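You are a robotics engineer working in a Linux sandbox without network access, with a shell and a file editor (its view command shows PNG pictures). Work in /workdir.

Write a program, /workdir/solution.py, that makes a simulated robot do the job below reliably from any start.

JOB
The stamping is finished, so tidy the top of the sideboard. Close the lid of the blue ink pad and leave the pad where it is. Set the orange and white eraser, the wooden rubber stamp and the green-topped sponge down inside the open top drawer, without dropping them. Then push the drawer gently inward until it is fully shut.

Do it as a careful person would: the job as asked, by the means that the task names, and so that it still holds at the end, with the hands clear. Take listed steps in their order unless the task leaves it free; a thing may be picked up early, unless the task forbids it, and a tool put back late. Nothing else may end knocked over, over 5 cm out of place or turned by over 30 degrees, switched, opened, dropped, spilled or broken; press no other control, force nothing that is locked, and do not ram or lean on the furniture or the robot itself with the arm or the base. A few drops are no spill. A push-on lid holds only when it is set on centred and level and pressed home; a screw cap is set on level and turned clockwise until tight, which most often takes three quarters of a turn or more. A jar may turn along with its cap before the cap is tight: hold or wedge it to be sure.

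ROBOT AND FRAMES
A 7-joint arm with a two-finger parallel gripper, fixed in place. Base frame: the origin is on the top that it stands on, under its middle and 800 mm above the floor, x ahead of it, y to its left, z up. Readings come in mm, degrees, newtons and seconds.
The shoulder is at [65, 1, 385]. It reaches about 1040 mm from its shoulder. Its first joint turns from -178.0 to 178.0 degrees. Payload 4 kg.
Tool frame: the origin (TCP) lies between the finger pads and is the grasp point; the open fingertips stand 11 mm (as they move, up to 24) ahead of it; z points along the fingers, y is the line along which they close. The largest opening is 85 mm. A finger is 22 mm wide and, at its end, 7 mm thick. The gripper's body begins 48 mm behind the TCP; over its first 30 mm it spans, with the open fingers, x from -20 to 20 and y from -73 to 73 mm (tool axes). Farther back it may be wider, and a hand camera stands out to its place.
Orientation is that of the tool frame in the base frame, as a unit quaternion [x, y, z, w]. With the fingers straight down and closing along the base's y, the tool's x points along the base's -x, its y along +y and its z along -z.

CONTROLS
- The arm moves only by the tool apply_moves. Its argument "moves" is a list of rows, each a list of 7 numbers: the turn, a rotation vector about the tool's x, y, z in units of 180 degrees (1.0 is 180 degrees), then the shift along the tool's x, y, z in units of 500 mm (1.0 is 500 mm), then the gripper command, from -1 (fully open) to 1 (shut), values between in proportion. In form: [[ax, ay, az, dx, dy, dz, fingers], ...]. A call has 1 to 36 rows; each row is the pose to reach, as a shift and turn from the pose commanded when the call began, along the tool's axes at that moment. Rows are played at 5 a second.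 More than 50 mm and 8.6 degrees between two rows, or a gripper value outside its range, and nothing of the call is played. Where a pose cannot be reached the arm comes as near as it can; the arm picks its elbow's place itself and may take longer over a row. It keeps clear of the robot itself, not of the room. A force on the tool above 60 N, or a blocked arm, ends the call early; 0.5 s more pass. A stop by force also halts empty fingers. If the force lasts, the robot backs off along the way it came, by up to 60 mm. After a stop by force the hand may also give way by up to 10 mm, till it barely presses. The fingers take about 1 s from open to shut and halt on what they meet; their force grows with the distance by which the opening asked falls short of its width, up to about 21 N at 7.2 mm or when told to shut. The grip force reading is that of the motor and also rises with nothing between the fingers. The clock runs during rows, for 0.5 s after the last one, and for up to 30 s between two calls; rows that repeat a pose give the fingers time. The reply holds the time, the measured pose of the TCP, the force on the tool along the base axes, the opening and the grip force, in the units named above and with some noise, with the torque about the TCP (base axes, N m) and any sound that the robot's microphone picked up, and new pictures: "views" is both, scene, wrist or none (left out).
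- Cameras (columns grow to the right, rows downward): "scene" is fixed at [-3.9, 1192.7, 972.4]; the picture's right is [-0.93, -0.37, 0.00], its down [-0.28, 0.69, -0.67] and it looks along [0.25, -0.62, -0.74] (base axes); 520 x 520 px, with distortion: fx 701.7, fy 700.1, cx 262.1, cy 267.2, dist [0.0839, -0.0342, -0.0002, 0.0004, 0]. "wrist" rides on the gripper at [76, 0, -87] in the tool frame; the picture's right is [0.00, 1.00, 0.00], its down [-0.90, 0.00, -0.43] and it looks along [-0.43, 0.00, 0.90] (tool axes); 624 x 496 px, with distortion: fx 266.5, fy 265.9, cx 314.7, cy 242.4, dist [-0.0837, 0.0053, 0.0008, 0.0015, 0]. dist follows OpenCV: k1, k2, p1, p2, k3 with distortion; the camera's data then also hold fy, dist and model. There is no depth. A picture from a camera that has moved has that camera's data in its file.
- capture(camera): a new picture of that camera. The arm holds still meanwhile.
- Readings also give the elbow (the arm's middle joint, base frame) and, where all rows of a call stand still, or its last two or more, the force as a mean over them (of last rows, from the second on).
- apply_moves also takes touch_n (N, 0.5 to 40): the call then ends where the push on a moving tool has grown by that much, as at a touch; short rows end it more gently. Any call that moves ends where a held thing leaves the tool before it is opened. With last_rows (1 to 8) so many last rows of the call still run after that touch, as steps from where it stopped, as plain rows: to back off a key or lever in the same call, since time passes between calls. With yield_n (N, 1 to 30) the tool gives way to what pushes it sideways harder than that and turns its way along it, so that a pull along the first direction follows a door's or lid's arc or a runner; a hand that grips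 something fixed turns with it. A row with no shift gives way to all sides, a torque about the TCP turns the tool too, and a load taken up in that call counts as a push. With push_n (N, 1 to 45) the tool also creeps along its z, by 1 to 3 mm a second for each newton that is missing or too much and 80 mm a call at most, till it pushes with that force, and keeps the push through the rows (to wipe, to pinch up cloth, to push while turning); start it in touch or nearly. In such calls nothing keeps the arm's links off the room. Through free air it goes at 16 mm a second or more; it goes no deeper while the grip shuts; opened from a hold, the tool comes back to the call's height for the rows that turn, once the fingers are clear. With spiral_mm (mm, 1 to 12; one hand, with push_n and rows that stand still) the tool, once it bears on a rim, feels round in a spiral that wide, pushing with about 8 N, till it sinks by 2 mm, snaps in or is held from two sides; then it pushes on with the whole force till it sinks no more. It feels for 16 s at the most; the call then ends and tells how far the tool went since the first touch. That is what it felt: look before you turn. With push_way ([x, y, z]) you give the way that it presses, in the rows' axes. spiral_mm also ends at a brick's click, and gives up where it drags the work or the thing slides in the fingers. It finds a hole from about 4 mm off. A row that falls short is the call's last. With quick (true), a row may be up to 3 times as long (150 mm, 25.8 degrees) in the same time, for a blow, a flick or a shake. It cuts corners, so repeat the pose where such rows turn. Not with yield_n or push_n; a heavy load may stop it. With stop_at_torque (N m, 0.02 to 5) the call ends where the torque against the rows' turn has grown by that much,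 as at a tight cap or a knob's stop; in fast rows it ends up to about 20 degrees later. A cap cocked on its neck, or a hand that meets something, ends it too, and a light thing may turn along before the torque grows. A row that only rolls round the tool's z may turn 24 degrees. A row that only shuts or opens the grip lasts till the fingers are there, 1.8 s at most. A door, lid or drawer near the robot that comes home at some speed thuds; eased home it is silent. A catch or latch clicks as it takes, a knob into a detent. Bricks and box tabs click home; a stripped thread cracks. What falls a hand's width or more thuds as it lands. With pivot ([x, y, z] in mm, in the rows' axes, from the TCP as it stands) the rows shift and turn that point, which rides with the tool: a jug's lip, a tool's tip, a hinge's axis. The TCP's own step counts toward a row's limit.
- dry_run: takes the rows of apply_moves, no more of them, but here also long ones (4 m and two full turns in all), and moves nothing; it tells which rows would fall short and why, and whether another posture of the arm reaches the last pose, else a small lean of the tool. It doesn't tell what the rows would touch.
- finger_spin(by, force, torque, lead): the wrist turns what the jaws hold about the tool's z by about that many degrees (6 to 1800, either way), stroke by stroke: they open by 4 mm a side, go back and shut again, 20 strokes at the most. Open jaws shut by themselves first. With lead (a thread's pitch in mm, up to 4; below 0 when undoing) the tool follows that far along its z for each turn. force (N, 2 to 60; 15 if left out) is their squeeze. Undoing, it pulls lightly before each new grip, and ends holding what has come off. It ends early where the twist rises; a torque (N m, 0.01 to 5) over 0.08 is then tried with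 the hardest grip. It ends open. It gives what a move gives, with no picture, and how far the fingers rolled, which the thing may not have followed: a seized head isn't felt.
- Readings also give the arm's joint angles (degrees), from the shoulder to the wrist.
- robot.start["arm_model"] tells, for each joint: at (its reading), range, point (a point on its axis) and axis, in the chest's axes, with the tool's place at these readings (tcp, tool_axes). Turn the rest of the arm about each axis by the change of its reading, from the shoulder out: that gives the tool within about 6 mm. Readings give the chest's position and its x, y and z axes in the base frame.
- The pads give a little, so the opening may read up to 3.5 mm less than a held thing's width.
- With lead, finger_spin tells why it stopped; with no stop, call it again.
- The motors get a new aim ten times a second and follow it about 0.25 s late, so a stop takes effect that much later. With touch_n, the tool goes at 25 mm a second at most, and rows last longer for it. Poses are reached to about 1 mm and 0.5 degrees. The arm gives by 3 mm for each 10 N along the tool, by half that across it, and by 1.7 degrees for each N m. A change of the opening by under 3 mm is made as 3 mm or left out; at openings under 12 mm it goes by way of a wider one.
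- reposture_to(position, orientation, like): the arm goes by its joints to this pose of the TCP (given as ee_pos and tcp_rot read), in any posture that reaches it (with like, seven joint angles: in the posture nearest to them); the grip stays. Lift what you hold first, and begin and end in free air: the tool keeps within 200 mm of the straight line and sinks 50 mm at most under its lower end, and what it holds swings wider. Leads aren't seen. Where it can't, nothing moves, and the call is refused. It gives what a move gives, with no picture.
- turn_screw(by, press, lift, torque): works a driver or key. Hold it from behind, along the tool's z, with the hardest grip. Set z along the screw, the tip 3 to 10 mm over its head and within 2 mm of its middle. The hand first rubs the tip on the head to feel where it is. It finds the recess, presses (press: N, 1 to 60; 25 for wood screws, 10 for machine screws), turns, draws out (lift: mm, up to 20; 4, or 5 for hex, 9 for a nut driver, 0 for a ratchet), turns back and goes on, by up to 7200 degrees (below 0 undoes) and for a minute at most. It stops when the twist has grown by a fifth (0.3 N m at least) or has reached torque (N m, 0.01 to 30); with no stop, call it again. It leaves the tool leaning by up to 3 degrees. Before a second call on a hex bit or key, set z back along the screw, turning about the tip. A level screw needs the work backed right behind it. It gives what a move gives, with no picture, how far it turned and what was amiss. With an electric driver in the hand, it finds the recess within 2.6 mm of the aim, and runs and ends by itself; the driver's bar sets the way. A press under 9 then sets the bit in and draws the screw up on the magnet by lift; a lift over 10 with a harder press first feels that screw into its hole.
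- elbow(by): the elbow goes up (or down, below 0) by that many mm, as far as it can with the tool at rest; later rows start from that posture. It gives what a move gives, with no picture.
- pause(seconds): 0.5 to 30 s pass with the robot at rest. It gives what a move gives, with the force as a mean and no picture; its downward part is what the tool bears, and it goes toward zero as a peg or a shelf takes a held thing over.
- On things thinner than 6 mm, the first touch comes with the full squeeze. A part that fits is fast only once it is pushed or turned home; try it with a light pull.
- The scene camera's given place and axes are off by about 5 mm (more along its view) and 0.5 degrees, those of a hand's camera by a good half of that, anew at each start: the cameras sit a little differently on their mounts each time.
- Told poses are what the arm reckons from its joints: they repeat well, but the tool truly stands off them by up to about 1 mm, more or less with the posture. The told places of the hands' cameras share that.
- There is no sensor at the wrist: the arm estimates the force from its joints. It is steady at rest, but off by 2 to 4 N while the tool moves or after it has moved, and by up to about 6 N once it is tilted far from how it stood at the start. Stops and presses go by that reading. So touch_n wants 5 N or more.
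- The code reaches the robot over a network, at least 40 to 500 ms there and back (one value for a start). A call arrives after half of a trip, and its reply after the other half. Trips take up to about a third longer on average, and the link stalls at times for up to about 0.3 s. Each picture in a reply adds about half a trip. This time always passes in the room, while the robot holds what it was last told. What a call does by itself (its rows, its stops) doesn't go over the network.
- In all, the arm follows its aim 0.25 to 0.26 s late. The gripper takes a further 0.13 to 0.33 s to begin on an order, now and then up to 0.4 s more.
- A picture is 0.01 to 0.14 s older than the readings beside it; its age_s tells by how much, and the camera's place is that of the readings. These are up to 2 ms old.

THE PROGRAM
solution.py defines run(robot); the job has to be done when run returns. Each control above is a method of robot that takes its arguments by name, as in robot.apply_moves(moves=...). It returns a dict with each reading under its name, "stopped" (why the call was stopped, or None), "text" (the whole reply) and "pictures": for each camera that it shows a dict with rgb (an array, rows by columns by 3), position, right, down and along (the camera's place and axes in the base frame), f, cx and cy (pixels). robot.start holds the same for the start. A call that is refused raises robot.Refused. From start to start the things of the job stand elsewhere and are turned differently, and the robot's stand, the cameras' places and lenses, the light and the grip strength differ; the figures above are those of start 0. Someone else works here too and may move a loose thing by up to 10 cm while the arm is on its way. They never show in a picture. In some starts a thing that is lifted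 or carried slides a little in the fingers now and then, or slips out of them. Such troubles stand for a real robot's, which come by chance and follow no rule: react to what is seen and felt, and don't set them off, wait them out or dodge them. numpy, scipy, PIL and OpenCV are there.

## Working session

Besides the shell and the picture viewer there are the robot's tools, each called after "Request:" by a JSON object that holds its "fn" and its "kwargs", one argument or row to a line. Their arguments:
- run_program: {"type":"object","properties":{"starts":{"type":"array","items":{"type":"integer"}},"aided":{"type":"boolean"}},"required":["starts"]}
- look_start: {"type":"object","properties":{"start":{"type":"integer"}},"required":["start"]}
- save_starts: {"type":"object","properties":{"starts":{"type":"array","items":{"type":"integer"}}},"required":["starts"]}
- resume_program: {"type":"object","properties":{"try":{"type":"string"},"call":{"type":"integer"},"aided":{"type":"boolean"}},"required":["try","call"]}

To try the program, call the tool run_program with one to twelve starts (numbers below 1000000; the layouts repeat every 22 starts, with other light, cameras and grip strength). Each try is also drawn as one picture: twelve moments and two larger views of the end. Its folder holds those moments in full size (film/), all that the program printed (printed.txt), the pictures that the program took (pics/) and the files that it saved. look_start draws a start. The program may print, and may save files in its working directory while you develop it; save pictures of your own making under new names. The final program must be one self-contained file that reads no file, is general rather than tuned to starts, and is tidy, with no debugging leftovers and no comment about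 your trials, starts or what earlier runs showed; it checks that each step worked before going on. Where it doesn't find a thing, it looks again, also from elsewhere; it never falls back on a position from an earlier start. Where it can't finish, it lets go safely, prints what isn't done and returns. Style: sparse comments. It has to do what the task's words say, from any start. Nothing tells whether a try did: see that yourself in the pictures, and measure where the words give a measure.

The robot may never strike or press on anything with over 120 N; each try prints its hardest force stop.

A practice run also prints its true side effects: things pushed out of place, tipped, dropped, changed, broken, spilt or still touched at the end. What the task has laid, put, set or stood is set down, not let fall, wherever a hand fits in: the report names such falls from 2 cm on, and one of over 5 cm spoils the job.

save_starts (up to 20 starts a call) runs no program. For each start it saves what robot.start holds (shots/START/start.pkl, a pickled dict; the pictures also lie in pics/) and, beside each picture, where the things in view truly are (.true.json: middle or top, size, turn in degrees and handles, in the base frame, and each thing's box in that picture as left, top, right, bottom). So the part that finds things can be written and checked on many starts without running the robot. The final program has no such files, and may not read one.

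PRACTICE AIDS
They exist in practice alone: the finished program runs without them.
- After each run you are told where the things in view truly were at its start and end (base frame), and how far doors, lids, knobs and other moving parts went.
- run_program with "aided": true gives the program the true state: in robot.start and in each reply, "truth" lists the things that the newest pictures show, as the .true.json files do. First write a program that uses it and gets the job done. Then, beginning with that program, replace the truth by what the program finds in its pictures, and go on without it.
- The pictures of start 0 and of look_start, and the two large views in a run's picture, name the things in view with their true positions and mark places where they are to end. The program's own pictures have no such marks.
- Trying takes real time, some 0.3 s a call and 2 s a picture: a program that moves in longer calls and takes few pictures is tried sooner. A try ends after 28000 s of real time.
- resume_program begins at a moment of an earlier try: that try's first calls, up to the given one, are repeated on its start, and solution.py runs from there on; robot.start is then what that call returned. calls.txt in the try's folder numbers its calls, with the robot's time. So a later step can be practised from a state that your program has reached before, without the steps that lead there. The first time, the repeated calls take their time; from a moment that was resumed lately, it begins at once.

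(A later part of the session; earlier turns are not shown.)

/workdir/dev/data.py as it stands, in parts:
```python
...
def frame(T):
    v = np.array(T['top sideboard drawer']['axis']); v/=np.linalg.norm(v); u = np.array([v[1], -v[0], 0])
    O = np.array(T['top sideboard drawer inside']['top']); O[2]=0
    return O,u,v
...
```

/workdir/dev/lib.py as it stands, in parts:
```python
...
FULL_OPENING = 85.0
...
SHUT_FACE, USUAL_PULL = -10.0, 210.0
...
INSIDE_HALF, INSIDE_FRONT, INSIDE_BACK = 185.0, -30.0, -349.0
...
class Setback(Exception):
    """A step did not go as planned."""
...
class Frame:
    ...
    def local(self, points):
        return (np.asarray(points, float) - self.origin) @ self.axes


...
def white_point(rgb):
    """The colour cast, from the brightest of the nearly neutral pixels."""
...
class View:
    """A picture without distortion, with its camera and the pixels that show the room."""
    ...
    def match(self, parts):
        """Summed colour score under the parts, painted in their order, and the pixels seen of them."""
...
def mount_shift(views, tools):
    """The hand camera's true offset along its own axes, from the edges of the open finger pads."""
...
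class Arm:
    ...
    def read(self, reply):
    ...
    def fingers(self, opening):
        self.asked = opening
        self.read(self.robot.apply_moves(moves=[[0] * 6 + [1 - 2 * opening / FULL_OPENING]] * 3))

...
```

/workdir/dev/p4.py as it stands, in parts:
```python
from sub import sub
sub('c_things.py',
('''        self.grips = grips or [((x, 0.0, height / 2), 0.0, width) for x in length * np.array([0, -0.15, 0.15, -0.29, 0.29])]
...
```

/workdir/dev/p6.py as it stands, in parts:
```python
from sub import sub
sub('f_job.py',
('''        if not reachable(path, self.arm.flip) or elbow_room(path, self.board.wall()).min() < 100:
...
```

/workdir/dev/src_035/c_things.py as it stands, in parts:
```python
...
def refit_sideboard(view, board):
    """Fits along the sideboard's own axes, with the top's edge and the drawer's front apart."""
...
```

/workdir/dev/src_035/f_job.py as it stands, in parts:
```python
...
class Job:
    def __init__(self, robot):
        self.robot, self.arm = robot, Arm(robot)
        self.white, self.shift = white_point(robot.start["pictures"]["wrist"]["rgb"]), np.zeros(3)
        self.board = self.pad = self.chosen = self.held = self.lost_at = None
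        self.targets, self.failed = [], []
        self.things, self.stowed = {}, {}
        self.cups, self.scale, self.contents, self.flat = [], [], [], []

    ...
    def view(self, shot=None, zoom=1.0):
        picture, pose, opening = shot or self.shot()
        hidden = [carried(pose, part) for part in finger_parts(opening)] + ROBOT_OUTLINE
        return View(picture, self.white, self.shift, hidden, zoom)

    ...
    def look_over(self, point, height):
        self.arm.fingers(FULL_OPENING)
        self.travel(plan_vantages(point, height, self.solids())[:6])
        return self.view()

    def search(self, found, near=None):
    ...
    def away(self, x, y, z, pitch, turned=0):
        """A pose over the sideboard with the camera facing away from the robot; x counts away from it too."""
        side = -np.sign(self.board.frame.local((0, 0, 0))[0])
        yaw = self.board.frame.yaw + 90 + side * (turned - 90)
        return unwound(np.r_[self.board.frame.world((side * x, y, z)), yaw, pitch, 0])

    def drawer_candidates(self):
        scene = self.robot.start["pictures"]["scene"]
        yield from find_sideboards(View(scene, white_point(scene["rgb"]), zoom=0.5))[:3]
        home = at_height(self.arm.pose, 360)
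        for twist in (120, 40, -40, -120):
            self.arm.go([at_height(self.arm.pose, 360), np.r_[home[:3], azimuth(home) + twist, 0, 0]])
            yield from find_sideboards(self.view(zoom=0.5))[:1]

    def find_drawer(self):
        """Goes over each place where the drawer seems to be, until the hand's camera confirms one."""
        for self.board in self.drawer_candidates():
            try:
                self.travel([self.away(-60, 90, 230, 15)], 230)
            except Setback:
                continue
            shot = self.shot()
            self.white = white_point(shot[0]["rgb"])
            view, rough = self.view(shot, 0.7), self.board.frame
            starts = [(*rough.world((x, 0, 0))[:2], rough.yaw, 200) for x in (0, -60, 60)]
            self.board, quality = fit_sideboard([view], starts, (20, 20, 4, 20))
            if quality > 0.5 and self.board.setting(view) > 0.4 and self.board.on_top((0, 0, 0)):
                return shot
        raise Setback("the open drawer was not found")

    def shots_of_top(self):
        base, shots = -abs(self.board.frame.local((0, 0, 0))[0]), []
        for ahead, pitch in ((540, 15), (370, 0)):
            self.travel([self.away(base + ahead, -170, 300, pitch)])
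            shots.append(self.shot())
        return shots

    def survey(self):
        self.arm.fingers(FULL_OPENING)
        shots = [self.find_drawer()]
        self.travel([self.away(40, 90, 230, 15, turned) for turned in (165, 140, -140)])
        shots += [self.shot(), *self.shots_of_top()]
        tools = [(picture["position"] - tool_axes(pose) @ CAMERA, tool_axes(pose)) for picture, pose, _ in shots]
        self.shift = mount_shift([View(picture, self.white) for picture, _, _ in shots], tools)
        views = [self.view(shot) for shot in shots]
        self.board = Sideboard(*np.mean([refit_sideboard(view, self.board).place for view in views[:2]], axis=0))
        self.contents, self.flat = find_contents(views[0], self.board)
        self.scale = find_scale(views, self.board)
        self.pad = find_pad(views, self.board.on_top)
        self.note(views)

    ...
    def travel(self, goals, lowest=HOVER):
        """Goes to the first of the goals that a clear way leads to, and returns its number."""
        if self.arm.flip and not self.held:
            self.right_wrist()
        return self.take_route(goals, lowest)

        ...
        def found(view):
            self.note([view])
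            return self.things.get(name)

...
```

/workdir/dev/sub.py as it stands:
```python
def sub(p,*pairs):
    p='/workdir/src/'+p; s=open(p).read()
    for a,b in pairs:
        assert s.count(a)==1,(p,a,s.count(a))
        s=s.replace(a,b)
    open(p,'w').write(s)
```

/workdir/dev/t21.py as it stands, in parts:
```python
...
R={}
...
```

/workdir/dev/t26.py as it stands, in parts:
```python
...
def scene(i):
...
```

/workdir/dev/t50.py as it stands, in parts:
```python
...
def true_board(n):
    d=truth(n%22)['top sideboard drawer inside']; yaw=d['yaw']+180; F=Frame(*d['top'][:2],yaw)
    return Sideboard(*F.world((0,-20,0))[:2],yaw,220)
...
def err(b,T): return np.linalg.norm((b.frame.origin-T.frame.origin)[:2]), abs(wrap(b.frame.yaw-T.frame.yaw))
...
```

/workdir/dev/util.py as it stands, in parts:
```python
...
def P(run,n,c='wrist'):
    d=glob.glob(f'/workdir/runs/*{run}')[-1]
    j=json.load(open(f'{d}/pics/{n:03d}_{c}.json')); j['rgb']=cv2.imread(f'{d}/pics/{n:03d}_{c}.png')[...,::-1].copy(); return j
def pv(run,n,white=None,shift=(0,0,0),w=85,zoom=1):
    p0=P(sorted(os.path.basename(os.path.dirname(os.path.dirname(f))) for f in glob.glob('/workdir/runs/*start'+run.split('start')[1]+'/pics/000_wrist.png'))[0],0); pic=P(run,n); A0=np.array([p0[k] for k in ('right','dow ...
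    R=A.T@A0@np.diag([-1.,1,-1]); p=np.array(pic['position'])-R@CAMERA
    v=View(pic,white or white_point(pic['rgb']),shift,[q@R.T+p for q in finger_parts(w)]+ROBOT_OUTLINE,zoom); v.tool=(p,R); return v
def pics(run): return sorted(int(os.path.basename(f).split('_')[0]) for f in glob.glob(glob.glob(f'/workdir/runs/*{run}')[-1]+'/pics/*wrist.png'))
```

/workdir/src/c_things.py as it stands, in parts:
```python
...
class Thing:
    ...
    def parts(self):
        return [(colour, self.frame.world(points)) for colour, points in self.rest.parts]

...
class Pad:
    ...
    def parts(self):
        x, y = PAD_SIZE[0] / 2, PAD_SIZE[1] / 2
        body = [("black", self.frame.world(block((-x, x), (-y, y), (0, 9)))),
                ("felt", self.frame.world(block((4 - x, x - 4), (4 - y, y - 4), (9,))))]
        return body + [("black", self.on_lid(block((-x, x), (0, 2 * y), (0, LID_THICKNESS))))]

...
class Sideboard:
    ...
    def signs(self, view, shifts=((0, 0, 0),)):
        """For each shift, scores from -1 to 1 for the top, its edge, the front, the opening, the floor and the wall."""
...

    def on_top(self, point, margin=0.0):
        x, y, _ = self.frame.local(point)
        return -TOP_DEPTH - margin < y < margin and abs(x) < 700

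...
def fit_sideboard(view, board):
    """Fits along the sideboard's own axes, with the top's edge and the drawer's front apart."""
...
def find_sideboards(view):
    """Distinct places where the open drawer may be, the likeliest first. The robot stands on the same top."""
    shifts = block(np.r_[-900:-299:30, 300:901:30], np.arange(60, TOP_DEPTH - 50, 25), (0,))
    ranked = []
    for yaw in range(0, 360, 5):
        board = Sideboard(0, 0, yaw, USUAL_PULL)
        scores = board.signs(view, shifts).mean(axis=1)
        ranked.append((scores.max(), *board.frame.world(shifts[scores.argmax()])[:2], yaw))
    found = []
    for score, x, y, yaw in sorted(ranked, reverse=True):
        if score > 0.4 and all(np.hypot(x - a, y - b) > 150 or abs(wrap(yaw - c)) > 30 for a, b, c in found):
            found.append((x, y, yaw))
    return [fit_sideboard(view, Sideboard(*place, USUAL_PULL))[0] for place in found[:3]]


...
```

```bash
cd /workdir/dev; python - <<'E'
from sub import sub
s=open('../src/f_job.py').read()
old=s[s.index('    def find_drawer(self):'):s.index('    def shots_of_top(self):')]
new='''    def confirm_drawer(self):
        """Goes over the place where the drawer seems to be, and returns a shot that shows it there, or None."""
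        for _ in range(3):
            self.travel([self.away(-60, 90, 230, 15)], 230)
            shot, rough = self.shot(), self.board.frame
            view = self.view(shot, 0.7)
            self.board, quality = fit_sideboard(view, self.board)
            print("board %.2f" % quality, self.board.signs(view)[0].round(1), rough.local(self.board.frame.origin)[:2].round())  # dev
            if quality < 0.55 or self.board.signs(view)[0, :5].min() < 0.2 or not self.board.possible():
                return None
            if np.linalg.norm(self.board.frame.origin - rough.origin) < 70:
                return shot
        return None

    def find_drawer(self):
        for self.board in self.drawer_candidates():
            with contextlib.suppress(Setback):
                shot = self.confirm_drawer()
                if shot:
                    return shot
        raise Setback("the open drawer was not found")

'''
sub('f_job.py',(old,new),
('self.white, self.shift = white_point(robot.start["pictures"]["wrist"]["rgb"]), np.zeros(3)','self.white, self.shift = None, np.zeros(3)'),
('return View(picture, self.white, self.shift, hidden, zoom)','return View(picture, self.white or white_point(picture["rgb"]), self.shift, hidden, zoom)'),
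('white_point(scene["rgb"]), zoom=0.5))[:3]','white_point(scene["rgb"]), zoom=0.5))'),
('''        self.arm.fingers(FULL_OPENING)
        shots = [self.find_drawer()]
''','''        self.arm.fingers(FULL_OPENING)
        shots = [self.find_drawer()]
        self.white = white_point(shots[0][0]["rgb"])
'''),
("Sideboard(*np.mean([refit_sideboard(view, self.board).place for view in views[:2]], axis=0))","Sideboard(*np.mean([fit_sideboard(view, self.board)[0].place for view in views[:2]], axis=0))"))
sub('c_things.py',('''    def on_top(self, point, margin=0.0):''','''    def possible(self):
        return self.on_top((0, 0, 0)) and 100 < self.face < -INSIDE_BACK - 40

    def on_top(self, point, margin=0.0):'''),
('''    return [fit_sideboard(view, Sideboard(*place, USUAL_PULL))[0] for place in found[:3]]''','''    boards = [fit_sideboard(view, Sideboard(*place, USUAL_PULL))[0] for place in found[:3]]
    return [board for board in boards if board.possible()]'''))
E
cd ..; ./build.sh; cd dev; cat > t59.py <<'E'
# sweep-like wrist views, and the final two-view refit
from t50 import *
np.set_printoptions(suppress=True,linewidth=200); R=[]; hit=tot=0
for d in sorted(glob.glob('/workdir/runs/0[1-9]*_start*'))[::2]:
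    run=os.path.basename(d); n=int(run.split('start')[1])
    if int(run[:3])<14 or not os.path.exists(d+'/pics/000_scene.png') or n in (227,135,70): continue
    ks=pics(run)[:5]
    if len(ks)<5: continue
    T=true_board(n); out=[]
    for k in (ks[0],ks[3],ks[4]):
        v=pv(run,k,zoom=.5); seen=v.match(T.parts(v)[:4])[1]
        c=find_sideboards(v); out.append((seen,[tuple(np.round(err(b,T)).astype(int).tolist()) for b in c[:1]]))
    w=white_point(P(run,ks[1])['rgb']); vs=[pv(run,k,w) for k in ks[1:5]]; sh=mount_shift(vs,[v.tool for v in vs]); vs=[pv(run,k,w,sh) for k in ks[1:3]]
    bs=[fit_sideboard(v,T)[0] for v in vs]; b=Sideboard(*np.mean([b.place for b in bs],axis=0))
    R.append([*T.frame.local(b.frame.origin)[:2],b.frame.yaw-T.frame.yaw,b.face,err(*bs)[0]])
    print(run,out,flush=True)
print(np.percentile(R,[0,5,50,95,100],axis=0).round(1))
E
time python t59.py
```

```text
014_start116 [(11819, []), (10452, [(14, 1)]), (12926, [(38, 3)])]
014_start118 [(8899, [(8, 0)]), (10437, [(8, 0)]), (12892, [(7, 0)])]
014_start120 [(4994, [(6, 2)]), (10372, [(7, 0)]), (13279, [(7, 0)])]
017_start123 [(12123, [(8, 0)]), (9158, [(5, 0)]), (14612, [(10, 1)])]
017_start125 [(6306, []), (10359, [(5, 0)]), (13182, [(11, 0)])]
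017_start127 [(12687, [(5, 0)]), (10240, [(1, 0)]), (13169, [(8, 0)])]
017_start129 [(15655, [(4, 0)]), (10411, [(2, 0)]), (13132, [])]
017_start131 [(21176, [(6, 1)]), (10349, [(4, 1)]), (13059, [])]
018_start124 [(9423, []), (9064, [(12, 0)]), (14487, [(9, 0)])]
020_start132 [(5421, []), (10445, [(7, 1)]), (13006, [(7, 0)])]
020_start134 [(16411, [(5, 0)]), (8974, [(1, 1)]), (14412, [])]
020_start136 [(8711, [(10, 1)]), (9018, [(5, 0)]), (14452, [(3, 0)])]
020_start138 [(11021, []), (10330, [(2, 0)]), (13070, [(37, 1)])]
020_start141 [(6643, []), (10454, [(3, 0)]), (13063, [])]
020_start144 [(8125, [(4, 0)]), (10379, [(1, 1)]), (13101, [(9, 1)])]
021_start123456 [(10494, [(6, 0)]), (9140, [(2, 0)]), (14672, [(17, 1)])]
021_start30451 [(7748, []), (10315, [(4, 1)]), (13024, [(10, 1)])]
021_start500123 [(7070, [(10, 0)]), (10427, [(7, 1)]), (13217, [(7, 1)])]
021_start8675 [(9537, [(6, 0)]), (10458, [(5, 0)]), (13206, [(9, 1)])]
022_start66 [(10942, [(9, 0)]), (10552, [(3, 0)]), (12930, [(7, 1)])]
022_start73 [(8629, [(7, 0)]), (10504, [(3, 1)]), (13027, [])]
022_start76 [(13438, [(4, 0)]), (10444, [(4, 0)]), (13102, [(80, 0)])]
024_start124 [(9423, []), (9069, [(13, 0)]), (14344, [(9, 0)])]
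024_start76 [(13438, [(4, 0)]), (10359, [(6, 0)]), (13017, [(80, 0)])]
025_start124 [(9423, []), (9080, [(11, 1)]), (14235, [(9, 0)])]
033_start154 [(18673, [(3, 0)]), (10440, [(5, 0)]), (13087, [(4, 0)])]
033_start156 [(12344, []), (9125, [(7, 2)]), (14145, [(4, 0)])]
033_start162 [(12298, []), (10345, [(5, 0)]), (13132, [(10, 0)])]
033_start170 [(17106, [(7, 0)]), (10338, [(10, 0)]), (13027, [])]
033_start172 [(7422, [(5, 0)]), (10386, [(3, 0)]), (13116, [(7, 0)])]
034_start178 [(12760, [(2, 0)]), (8873, [(2, 0)]), (14324, [(17, 1)])]
034_start190 [(9568, [(6, 0)]), (8992, [(10, 0)]), (14434, [(8, 0)])]
034_start193 [(9347, []), (10560, [(7, 0)]), (12901, [(4, 1)])]
034_start200 [(16303, [(5, 0)]), (9022, [(6, 0)]), (14252, [(11, 0)])]
034_start212 [(11193, []), (8997, [(4, 0)]), (14471, [(8, 0)])]
035_start224 [(12248, [(1, 0)]), (8886, [(2, 1)]), (14259, [(4, 0)])]
035_start226 [(10801, []), (10410, [(17, 0)]), (12999, [(41, 0)])]
035_start229 [(11752, []), (10542, [(5, 0)]), (13221, [])]
035_start231 [(8272, [(11, 0)]), (10275, [(5, 0)]), (13102, [(1, 1)])]
035_start233 [(4866, []), (9009, [(10, 0)]), (14512, [(12, 0)])]
035_start240 [(12912, []), (9055, [(3, 0)]), (14264, [(2, 0)])]
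[[ -2.8  -2.9  -0.5 208.8   0.8]
 [ -2.   -2.8  -0.4 208.8   1. ]
 [  0.   -1.1  -0.1 209.6   2.6]
 [  2.5   0.5   0.2 210.4   5.6]
 [  2.8   1.    0.3 210.4   6.6]]
real	3m14.960s
user	3m0.713s
sys	0m1.864s
```

```bash
cd /workdir
for r in 226 229; do echo == $r; cat runs/035_start$r/printed.txt | cut -c1-220; awk '{for(i=1;i<=NF;i++) if($i=="w" && $(i+1)<90 && $(i+1)>0) print NR": "$0}' runs/035_start$r/trace.txt | cut -c1-150 | head -8; done; echo == 241; cut -c1-220 runs/035_start241/printed.txt
```

```text
== 226
survey [263. 512.] 45.0 209 3 2 [-2.4 -4.1 -4.1]
pad 109 0.84; pad 106 0.88; lid True -1.0 thud
pad -8 0.96; eraser q 0.90 0.88 [0.  0.5] p -12.0 sk 0 w 22 
eraser grip 22.0 35.4
down [  0. 131.] -90 -0.6 22.0 36.0
eraser in drawer [ -4. 135.] 0.72
stamp q 0.85 0.82 [0. 0.] p 0.0 sk 0 w 32 
stamp grip 31.2 36.5
down [-60. 124.] -93 0.2 31.2 36.1
stamp in drawer [-62. 123.] 0.68
sponge q 0.97 0.96 [0.8 0. ] p 0.0 sk 0 w 60 
sponge grip 45.2 8.0
down [66. 73.] 54 1.9 45.2 8.1
sponge in drawer [68. 75.] 0.77
drawer True -9.9 click [-2.6 -0.5 -0.4]
elbow 64
3: 2.3 [362, 101, 283, 180, 0, 0] q [-20, 17, -47, 118, 16, 51, 144] w 64 f [0, -0.1, 0] o 85.2 0.0  None
7: 6.1 [360, 106, 283, 179, 0, 0] q [-8, 14, -33, 119, 10, 50, 148] w 89 f [0.1, -0.4, -0.6] o 85.2 0.0  None
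8: 7.0 [360, 106, 283, 179, 0, 0] q [-8, 14, -33, 119, 10, 50, 148] w 89 f [0.1, -0.3, -0.6] o 85.2 0.1  None
== 229
survey [301. 479.] 45.1 210 3 2 [0.4 1.2 3.4]
pad 110 0.89; pad 110 0.86; lid True -0.4 thud
pad 2 0.93; eraser q 0.92 0.89 [-0.5 -0.2] p -12.0 sk 0 w 22 
eraser grip 22.1 22.1
down [  3. 132.] -90 -0.3 22.1 21.9
eraser in drawer [  6. 137.] 0.8
stamp q 0.87 0.86 [0. 0.] p 0.0 sk 0 w 32 
stamp grip 30.7 21.8
down [-48. 122.] -66 0.2 30.7 21.8
stamp in drawer [-46. 124.] 0.67
sponge q 0.95 0.95 [ 0.5 -0.5] p 0.0 sk 0 w 60 
sponge grip 46.1 8.1
down [78. 81.] 48 4.2 45.4 7.9
sponge in drawer [78. 79.] 0.77
drawer True -8.8 click [-1.8  0.  -0.8]
elbow 48
3: 2.5 [367, 83, 246, 180, -0, 0] q [-24, 23, -51, 122, 25, 46, 138] w 48 f [0.2, 0.2, -0.1] o 85.1 0.0  None
== 241
survey [548. 127.] -0.1 210 3 2 [ 2.9 -0.4  6.5]
pad 111 0.89; pad 111 0.87; lid True 0.1 thud
pad -4 0.93; eraser q 0.89 None p -22.0 sk 0 w 62 
eraser doubted
eraser not there
eraser tight
SETBACK stow eraser the elbow is too near the wall [ 206. -137.   79.  -69.  -12.   -0.] 51.3
eraser q 0.91 0.94 [-0.8 -0.2] p -12.0 sk -20 w 22 
SETBACK stow eraser the elbow is too near the wall [ 207. -138.   74.  -69.  -12.   -0.] 51.3
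eraser q 0.94 0.95 [0.  0.5] p 12.0 sk 20 w 22 
SETBACK stow eraser the elbow is too near the wall [ 207. -137.   28. -209.   12.   -0.] 51.3
eraser q 0.93 0.90 [ 0.5 -0.2] p -22.0 sk 40 w 22 (array([ 191., -120.,    0.]), 130, array([ 182., -103.,   29.,  -10.,  -22.,    0.]))
eraser grip 23.1 34.2
down [-280.  -70.] 20 0.4 23.1 44.0
SETBACK stow eraser the eraser does not go into the drawer as it was held [268.  58. 110.  20. -22.   0.] 37.5
eraser q 0.92 0.92 [ 1.2 -0.2] p -32.0 sk 0 w 22 
eraser grip 21.9 43.8
down [-135.   48.] 42 0.0 21.9 43.8
eraser in drawer [-146.   44.] 0.78
stamp q 0.85 0.79 [ 0.5 -0.2] p 0.0 sk 0 w 32 
stamp grip 31.2 43.7
down [-21. 127.] -90 0.6 31.2 43.8
stamp in drawer [-25. 129.] 0.64
sponge q 0.97 0.95 [1.5 0. ] p 0.0 sk 0 w 60 
sponge grip 45.3 8.2
down [78. 91.] 36 2.3 45.3 7.5
sponge in drawer [74. 94.] 0.79
drawer True -9.9 click [0.5 3.4 0.6]
elbow 70
```

```bash
cd /workdir; cat src/d_plan.py
```

```text
# ---------------------------------------------------------------- planning

SHOULDER, UPPER_ARM, FOREARM, WRIST = np.array([60.0, 0.0, 385.0]), 421.0, 314.0, 311.0
CAMERA, PUSHER = np.array([76.0, 0.0, -86.7]), np.array([-11.0, 0.0, fingertip(0)])
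PITCHES, STEEP_PITCHES = (0, 12, -12, 22, -22, 32, -32), (44, -45, 54, 63)
LEAST_GAP = 4.0


def outline_points(corners, spacing=11.0):
    corners = np.array(corners, float)
    steps = [np.linspace(a, b, int(np.linalg.norm(b - a) / spacing) + 1, endpoint=False)
             for a, b in zip(corners, corners[1:])]
    return np.concatenate(steps + [corners[-1:]])


@functools.lru_cache(maxsize=None)
def hand_points(opening):
    """Points on the skin of the hand and the wrist, in the tool frame."""
    half, tip = opening / 2, fingertip(opening)
    knuckle = knuckle_reach(opening)
    finger = outline_points([(11, half, tip), (11, half + 7.5, tip), (11, half + 7.5, tip - 33),
                             (19, half + 9, tip - 35), (19, half + 31, tip - 48),
                             (19, knuckle, -68), (19, knuckle, -92)])
    palm = outline_points([(20, half, tip - 38), (20, 10, -50), (30, 10, -90)], 20)
    quarter = np.r_[finger, palm]
    return np.concatenate([quarter * (x, y, 1) for x in (1, -1) for y in (1, -1)] + [
        block((-55, -35), (-16, 16), (-125, -83)), block((45, 65, 95), (-15, 15), (-115, -82)),
        block((70,), (-45, 0, 45), (-170, -150)), block((40,), (-45, 45), (-170, -150)),
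        drum(46, np.arange(-130, -270, -25), 10), drum(62, (-270, -315, -360), 10)])


def raised(pose, by):
    return pose + np.array([0, 0, by, 0, 0, 0])


def at_height(pose, height):
    return raised(pose, height - pose[2])


def between(poses, step, turn_step):
    """Evenly spaced poses from each of these to the next, without the first."""
    path = []
    for a, b in zip(poses, poses[1:]):
        count = max(np.linalg.norm(b[:3] - a[:3]) / step, np.linalg.norm(b[3:] - a[3:]) / turn_step, 1)
        path += list(np.linspace(a, b, int(np.ceil(count)) + 1)[1:])


def carried(poses, points):
    """Points that ride with the tool, at each of the poses."""
    poses = np.asarray(poses, float)
    return points @ np.swapaxes(tool_axes(poses), -1, -2) + poses[..., None, :3]


def clearance(points, solids):
    return np.min([solid.distance(points).min(axis=-1) for solid in solids], axis=0)


def shoulder_to_wrist(poses):
    return poses[..., :3] - WRIST * tool_axes(poses)[..., 2] - SHOULDER


def azimuth(poses):
    return heading(np.moveaxis(shoulder_to_wrist(poses), -1, 0))


def unwound(poses, middle=0.0):
    """The same poses, with the yaw that keeps the last joint nearest to its middle."""
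    poses = np.array(poses, float)
    poses[..., 3] = azimuth(poses) + middle + wrap(poses[..., 3] - azimuth(poses) - middle)
    return poses


def limits(poses):
    """How much the arm's stretch has to spare, and how far the hand is twisted."""
    poses = np.asarray(poses, float)
    span = np.linalg.norm(shoulder_to_wrist(poses), axis=-1)
    return np.minimum(UPPER_ARM + FOREARM - 12 - span, span - 252), poses[..., 3] - azimuth(poses)


def forearm(poses):
    """With the elbow up: the level direction from the shoulder to the wrist, and the forearm's slope in radians."""
    line = shoulder_to_wrist(poses)
    span, out = np.linalg.norm(line, axis=-1), np.linalg.norm(line[..., :2], axis=-1)
    dip = np.arccos(np.clip((FOREARM ** 2 + span ** 2 - UPPER_ARM ** 2) / (2 * FOREARM * span), -1, 1))
    return line * (1, 1, 0) / out[..., None], np.arctan2(line[..., 2], out) - dip


def bend(poses):
    """How far the wrist is bent inward. Near zero it can flip over."""
    (outward, slope), fingers = forearm(poses), tool_axes(poses)[..., 2]
    return np.degrees(slope - np.arctan2(fingers[..., 2], (fingers * outward).sum(axis=-1)))


def elbow_room(poses, wall):
    """How near the wall the elbow may come.

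    It swings aside as the hand gets much twisted, and into line with the hand as the wrist gets straight.
    """
    (outward, slope), fingers = forearm(poses), tool_axes(poses)[..., 2]
    wrist, twist = poses[..., :3] - WRIST * fingers, np.abs(wrap(limits(poses)[1]))
    upright = wall.distance(wrist - FOREARM * np.cos(slope)[..., None] * outward) - 1.5 * np.maximum(twist - 120, 0)
    return np.minimum(upright, wall.distance(wrist - FOREARM * fingers) + 6 * np.maximum(bend(poses) - 10, 0))


def reachable(path, middle):
    spare, twist = limits(path)
    twist = np.abs(twist - middle)
    return spare.min() > -5 and twist.max() < max(168, twist[0] + 3, twist[-1] + 3)


def strain(poses):
    """A cost for poses near the limits of the arm; beyond them it is huge."""
    spare, twist = limits(poses)
    twist = np.abs(wrap(twist))
    return 0.01 * twist + 0.6 * np.maximum(twist - 152, 0) + 0.1 * np.maximum(25 - spare, 0) + 100 * (spare < 0)


def effort(poses, wall):
    return strain(poses) + 0.08 * np.maximum(150 - elbow_room(poses, wall), 0)


def comfort(gap, enough):
    """A merit for a clearance: it grows quickly up to enough, then hardly; too little is ruled out."""
    return np.minimum(gap, enough) + 0.1 * np.minimum(gap, 3 * enough) - np.where(gap < LEAST_GAP, 100, 0)


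def ranked(items, merits):
    return [items[k] for k in np.argsort(-np.asarray(merits), kind="stable") if merits[k] > -50]


def way_out(pose, points):
    """The pose drawn back, level and along the fingers, until these points can rise past the robot's slab."""
    poses = pose - np.sign(pose[4]) * np.arange(0, 200, 10)[:, None] * np.r_[turn("z", pose[3])[:, 0], 0, 0, 0]
    if clearance(carried(pose, points), [UNDER_SLAB]) > 2:
        return pose
    return poses[np.argmax(clearance(carried(poses, points), [UNDER_SLAB]) > 14)]


class Grasp:
    """A pose of the tool in the frame of a thing, so that the thing stays level wherever it is taken.

    With a skew the fingers come at the thing a little askew and turn it as they shut.
    Foam is only pinched, since a full grip would fold it.
    """

    def __init__(self, rest, point, yaw, width, pitch, skew=0):
        self.rest, self.point, self.width, self.skew = rest, np.array(point), width, skew
        self.opening = min(width + 22 + abs(skew) / 3, FULL_OPENING)
        self.release = min(width + 14, FULL_OPENING)
        self.squeeze = 0.0 if rest.firm else 0.72 * width
        axes = tool_axes((0, 0, 0, yaw, pitch, 0))
        tip = fingertip(self.squeeze or width)
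        position = self.point - (tip - min(point[2], 23)) * axes[:, 2]
        lowest = position[2] + tip * axes[2, 2] - 11 * abs(axes[2, 0])
        position[2] += max((2.0 if rest.firm else 4.0) - lowest, 0)
        self.local = np.r_[position, yaw, pitch, 0]
        self.kind = rest, yaw, pitch
        x, y, height = rest.size / (2, 2, 1)
        foot = outline_points([(x, y, 0), (-x, y, 0), (-x, -y, 0), (x, -y, 0), (x, y, 0)], 16)
        self.load = (np.r_[foot, drum(min(y, 17), (0.8 * height,), 8)] - position) @ axes
        self.cost = 0.15 * abs(pitch) + 0.25 * abs(point[0]) + 0.25 * abs(skew) + (4 if width > rest.size[1] + 5 else 0)

    def pickup(self, frame):
        turned = Frame(*frame.world(self.point)[:2], frame.yaw + self.skew, frame.origin[2])
        position = turned.world(self.local[:3] - self.point * (1, 1, 0))
        return unwound(np.r_[position, self.local[3:] + (turned.yaw, 0, 0)])

    def entry(self, frame):
        return way_out(self.pickup(frame), np.r_[hand_points(self.opening), self.load])

    def gap(self, thing, solids):
        """The least room that the hand has on its way in to the thing, and the thing on its way out."""
        pose, entry = self.pickup(thing.frame), self.entry(thing.frame)
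        way, hand = between([entry, pose], 15, 5), np.r_[hand_points(self.opening), hand_points(self.width)]
        if clearance(carried(way, hand_points(self.opening)), thing.solids()).min() < 2:
            return 0
        hauled = clearance(carried(way[:-2], self.load), solids).min() if len(way) > 2 else FAR
        return min(clearance(carried(way, hand), solids).min(), clearance(carried(entry, hand), [*solids, UNDER_SLAB]),
                   clearance(carried(entry, self.load), [UNDER_SLAB]) + 8, hauled)

    def thing_frame(self, pose, floor):
        yaw = pose[3] - self.local[3]
        return Frame(*(pose[:3] - turn("z", yaw) @ self.local[:3])[:2], yaw, floor)


def all_grasps(rest, awkward):
    """Awkward grasps are good enough to bring a thing into the open, but not to stow it."""
    grips, pitches, skews = rest.grips, PITCHES, (0, 20, -20)
    if awkward:
        grips, pitches, skews = grips + rest.end_grips, pitches + STEEP_PITCHES, range(-40, 41, 10)
    for (point, yaw, width), flip, pitch in itertools.product(grips, (0, 180), pitches):
        for skew in skews if width < 25 else (0,):
            yield Grasp(rest, point, yaw + flip, width, pitch, skew)


def plan_grasps(thing, grasps, solids, wall, failed):
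    """The grasps that there is room for with their merits, the best first; kinds that have failed count for less."""
    options = []
    for grasp in grasps:
        pose = grasp.pickup(thing.frame)
        if clearance(carried(pose, hand_points(grasp.opening)), solids) >= LEAST_GAP:
            ascent = np.array([pose, *(raised(grasp.entry(thing.frame), by) for by in (0, 60, 120))])
            cost = grasp.cost + effort(ascent, wall).max() + 5 * failed.count(grasp.kind)
            options.append((grasp, comfort(grasp.gap(thing, solids), 14) - cost))
    return ranked(options, [merit for _, merit in options])


def plan_spots(grasp, frame, area, solids, kept=(), shunned=()):
    """Tool poses that set the thing down in an area of a frame, the best first, and the best merit.

    The thing also stays out of the kept solids, and off the shunned ones if that comes cheap.
    """
    hand = hand_points(grasp.release)
    (x0, x1), (y0, y1), floor = area

    def poses(places):
        x, y, yaw = np.moveaxis(np.asarray(places, float), -1, 0)
        position = frame.world(np.stack([x, y, 0 * x + floor + grasp.local[2]], axis=-1))
        return np.concatenate([position, np.stack([yaw + frame.yaw, 0 * x + grasp.local[4], 0 * x], axis=-1)], axis=-1)

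    def merit(places):
        pose = poses(places)
        load = carried(pose, grasp.load)
        gap = np.minimum(clearance(carried(pose, hand), solids), clearance(load, [*solids, *kept]))
        overlap = np.clip(-clearance(load, shunned), 0, 20) if shunned else 0
        outside = np.any((places[..., :2] < (x0, y0)) | (places[..., :2] > (x1, y1)), axis=-1)
        return np.minimum(gap, 14) + 0.1 * np.minimum(gap, 40) - strain(pose) - 0.1 * overlap - 200 * outside, gap

    grid = block(np.linspace(x0, x1, 11), np.linspace(y0, y1, 6), range(0, 360, 30))
    starts = grid[np.argsort(-merit(grid)[0])[:5]]
    found = [climb(lambda place: merit(place)[0], start, (12, 10, 12), 2) for start in starts]
    found = [(place, value) for place, value in found if merit(place)[1] >= LEAST_GAP and value > -50]
    found.sort(key=lambda spot: -spot[1])
    return [unwound(poses(place)) for place, _ in found], (found[0][1] if found else -np.inf)


def plan_open_spots(grasp, pose, board, solids):
    """Tool poses not far from this one that set the thing down on the top with room round it, the best first."""
    points = board.frame.world(block(range(-280, 241, 40), range(-280, -69, 35), grasp.local[2:3]))
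    poses = np.array([np.r_[point, pose[3] + by, grasp.local[4:]] for point in points for by in (0, -30, 30)])
    room = clearance(carried(poses, grasp.load), solids)
    gaps = np.minimum(clearance(carried(poses, hand_points(grasp.release)), solids), room)
    costs = effort(poses, board.wall()) + 0.02 * np.linalg.norm(poses - pose, axis=1)
    return ranked(poses, comfort(gaps, 14) + 0.3 * np.minimum(room, 60) - costs)[:20]


def room_for(grasp, pose):
    """Solids round the thing and the lower part of the hand at a pose."""
    frame = Frame(*pose[:2], pose[3], pose[2] - grasp.local[2])
    points = frame.local(carried(pose, np.r_[hand_points(grasp.release), grasp.load]))
    layers = [(low, points[points[:, 2] < high, :2]) for low, high in ((-50, 35), (35, 90))]
    return [Solid(frame, (*layer.min(axis=0), low), (*layer.max(axis=0), FAR), 4) for low, layer in layers]


def plan_routes(start, goal, points, solids, lowest, hubs, allowed):
    """Ways up, across and down to a goal, the lowest first; the hand may stop at a hub to turn."""
    ends = [at_height(start, 400), at_height(goal, 400)]
    wanted = min(24.0, clearance(carried(ends, points), solids).min() - 2)
    for height in np.arange(max(start[2], goal[2], lowest), 380, 25):
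        first, last = at_height(start, height), at_height(goal, height)
        ways = [[first, last]]
        for hub in sorted(hubs, key=lambda hub: np.linalg.norm(hub - first[:3]) + np.linalg.norm(hub - last[:3])):
            before, after = np.r_[hub[:2], first[2:]], np.r_[hub[:2], last[2:]]
            ways += [[first, before, last], [first, after, last], [first, before, after, last]]
        for way in ways:
            path = between(way, 25, 10)
            if allowed(path) and clearance(carried(path, points), solids).min() >= wanted:
                yield way + [goal]


def plan_lid_pushes(pad, solids):
    """Paths on which the shut fingertips push the lid over from behind, the best first."""
    radius = PAD_SIZE[1] - 12
    arc = [(radius * np.cos(a), HINGE_HEIGHT + radius * np.sin(a))
           for a in np.radians(np.linspace(min(pad.angle + 30, 90), 25, 6))]
    if pad.angle > 70:
        _, y, z = pad.frame.local(pad.on_lid((0, PAD_SIZE[1], LID_THICKNESS)))
        arc = [(min(y - pad.hinge[1] - 10, -10), min(z - 8, arc[0][1])), (-5, min(z - 8, arc[0][1]))] + arc[1:]
    arc.append((arc[-1][0], PAD_SIZE[2] + 3))
    tips = block((-11, 11), (-7.5, 7.5), (fingertip(0),))
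    paths, costs = [], []
    for x, yaw, pitch in itertools.product((0, -20, 20, -38, 38), range(0, 360, 30), (0, 15, -15, 30, -30)):
        corners = tips @ tool_axes((0, 0, 0, yaw, pitch, 0)).T
        lead = np.array([corners[:, 0].mean(), corners[:, 1].max(), corners[:, 2].min()])
        points = pad.frame.world([(x, pad.hinge[1] + y, z) for y, z in arc] - lead)
        path = np.c_[points, np.tile((pad.frame.yaw + yaw, pitch, 0), (len(arc), 1))]
        path[:, 3] = unwound(path[0])[3]
        paths.append(path)
        costs.append(0.1 * abs(x) + 0.15 * abs(pitch) + (1.5 if yaw % 90 else 0))
    checked = np.array(paths)[:, (0, len(arc) // 2, -1)]
    gaps = clearance(carried(checked, hand_points(0)), solids).min(axis=1)
    return ranked(paths, comfort(gaps, 18) - strain(checked).max(axis=1) - costs)


def plan_vantages(point, height, solids):
    """Poses from which the camera sees a point: from a height above it, or from the side under the robot's slab."""
    shifts = block((0, -40, 40, -90, 90), (0, -40, 40, -90, 90), (0,))
    angles = block(range(0, 360, 30), (10, 25), (0,))
    if overhung(point):
        outward = heading(point - (SLAB.low + SLAB.high) / 2)
        point, height = point + 210 * turn("z", outward)[:, 0], 130
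        angles = block((outward, outward - 25, outward + 25), (-32,), (0,))
    poses = np.array([np.r_[np.r_[point[:2], height] + shift, angle] for shift in shifts for angle in angles])
    poses[:, :2] -= (tool_axes(poses) @ CAMERA)[:, :2]
    gaps = clearance(carried(poses, hand_points(FULL_OPENING)), solids)
    offsets = np.repeat(np.linalg.norm(shifts, axis=1), len(angles))
    costs = 2 * strain(poses) + 0.3 * np.maximum(20 - bend(poses), 0) + 0.12 * offsets
    return ranked(unwound(poses), comfort(gaps - 15, 15) - costs)


def plan_drawer_push(board):
    """Poses that carry the shut fingertips from before the open drawer's front to past its shut place.

    The hand leans outward, as it has to under the top's overhang, wherever the reach allows it.
    """
    toward_robot = np.sign(board.frame.local((0, 0, 0))[0])
    faces = np.r_[np.arange(board.face + 22, SHUT_FACE + 30, -30), SHUT_FACE - 25]
    for x in toward_robot * np.array([0, 50, 100, 150]):
        path = []
        for y in faces:
            options = np.array([np.r_[board.frame.world((x, y, FRONT_TOP - 38)), board.frame.yaw + 90, -lean, 0]
                                for lean in range(38, 11, -2)])
            options[:, :3] -= tool_axes(options) @ PUSHER
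            path += list(options[strain(options) < 3][:1])
        if len(path) == len(faces) and path[-1][4] < -35:
            path = np.array(path)
            path[:, 3] = unwound(path[0])[3]
            yield path
```

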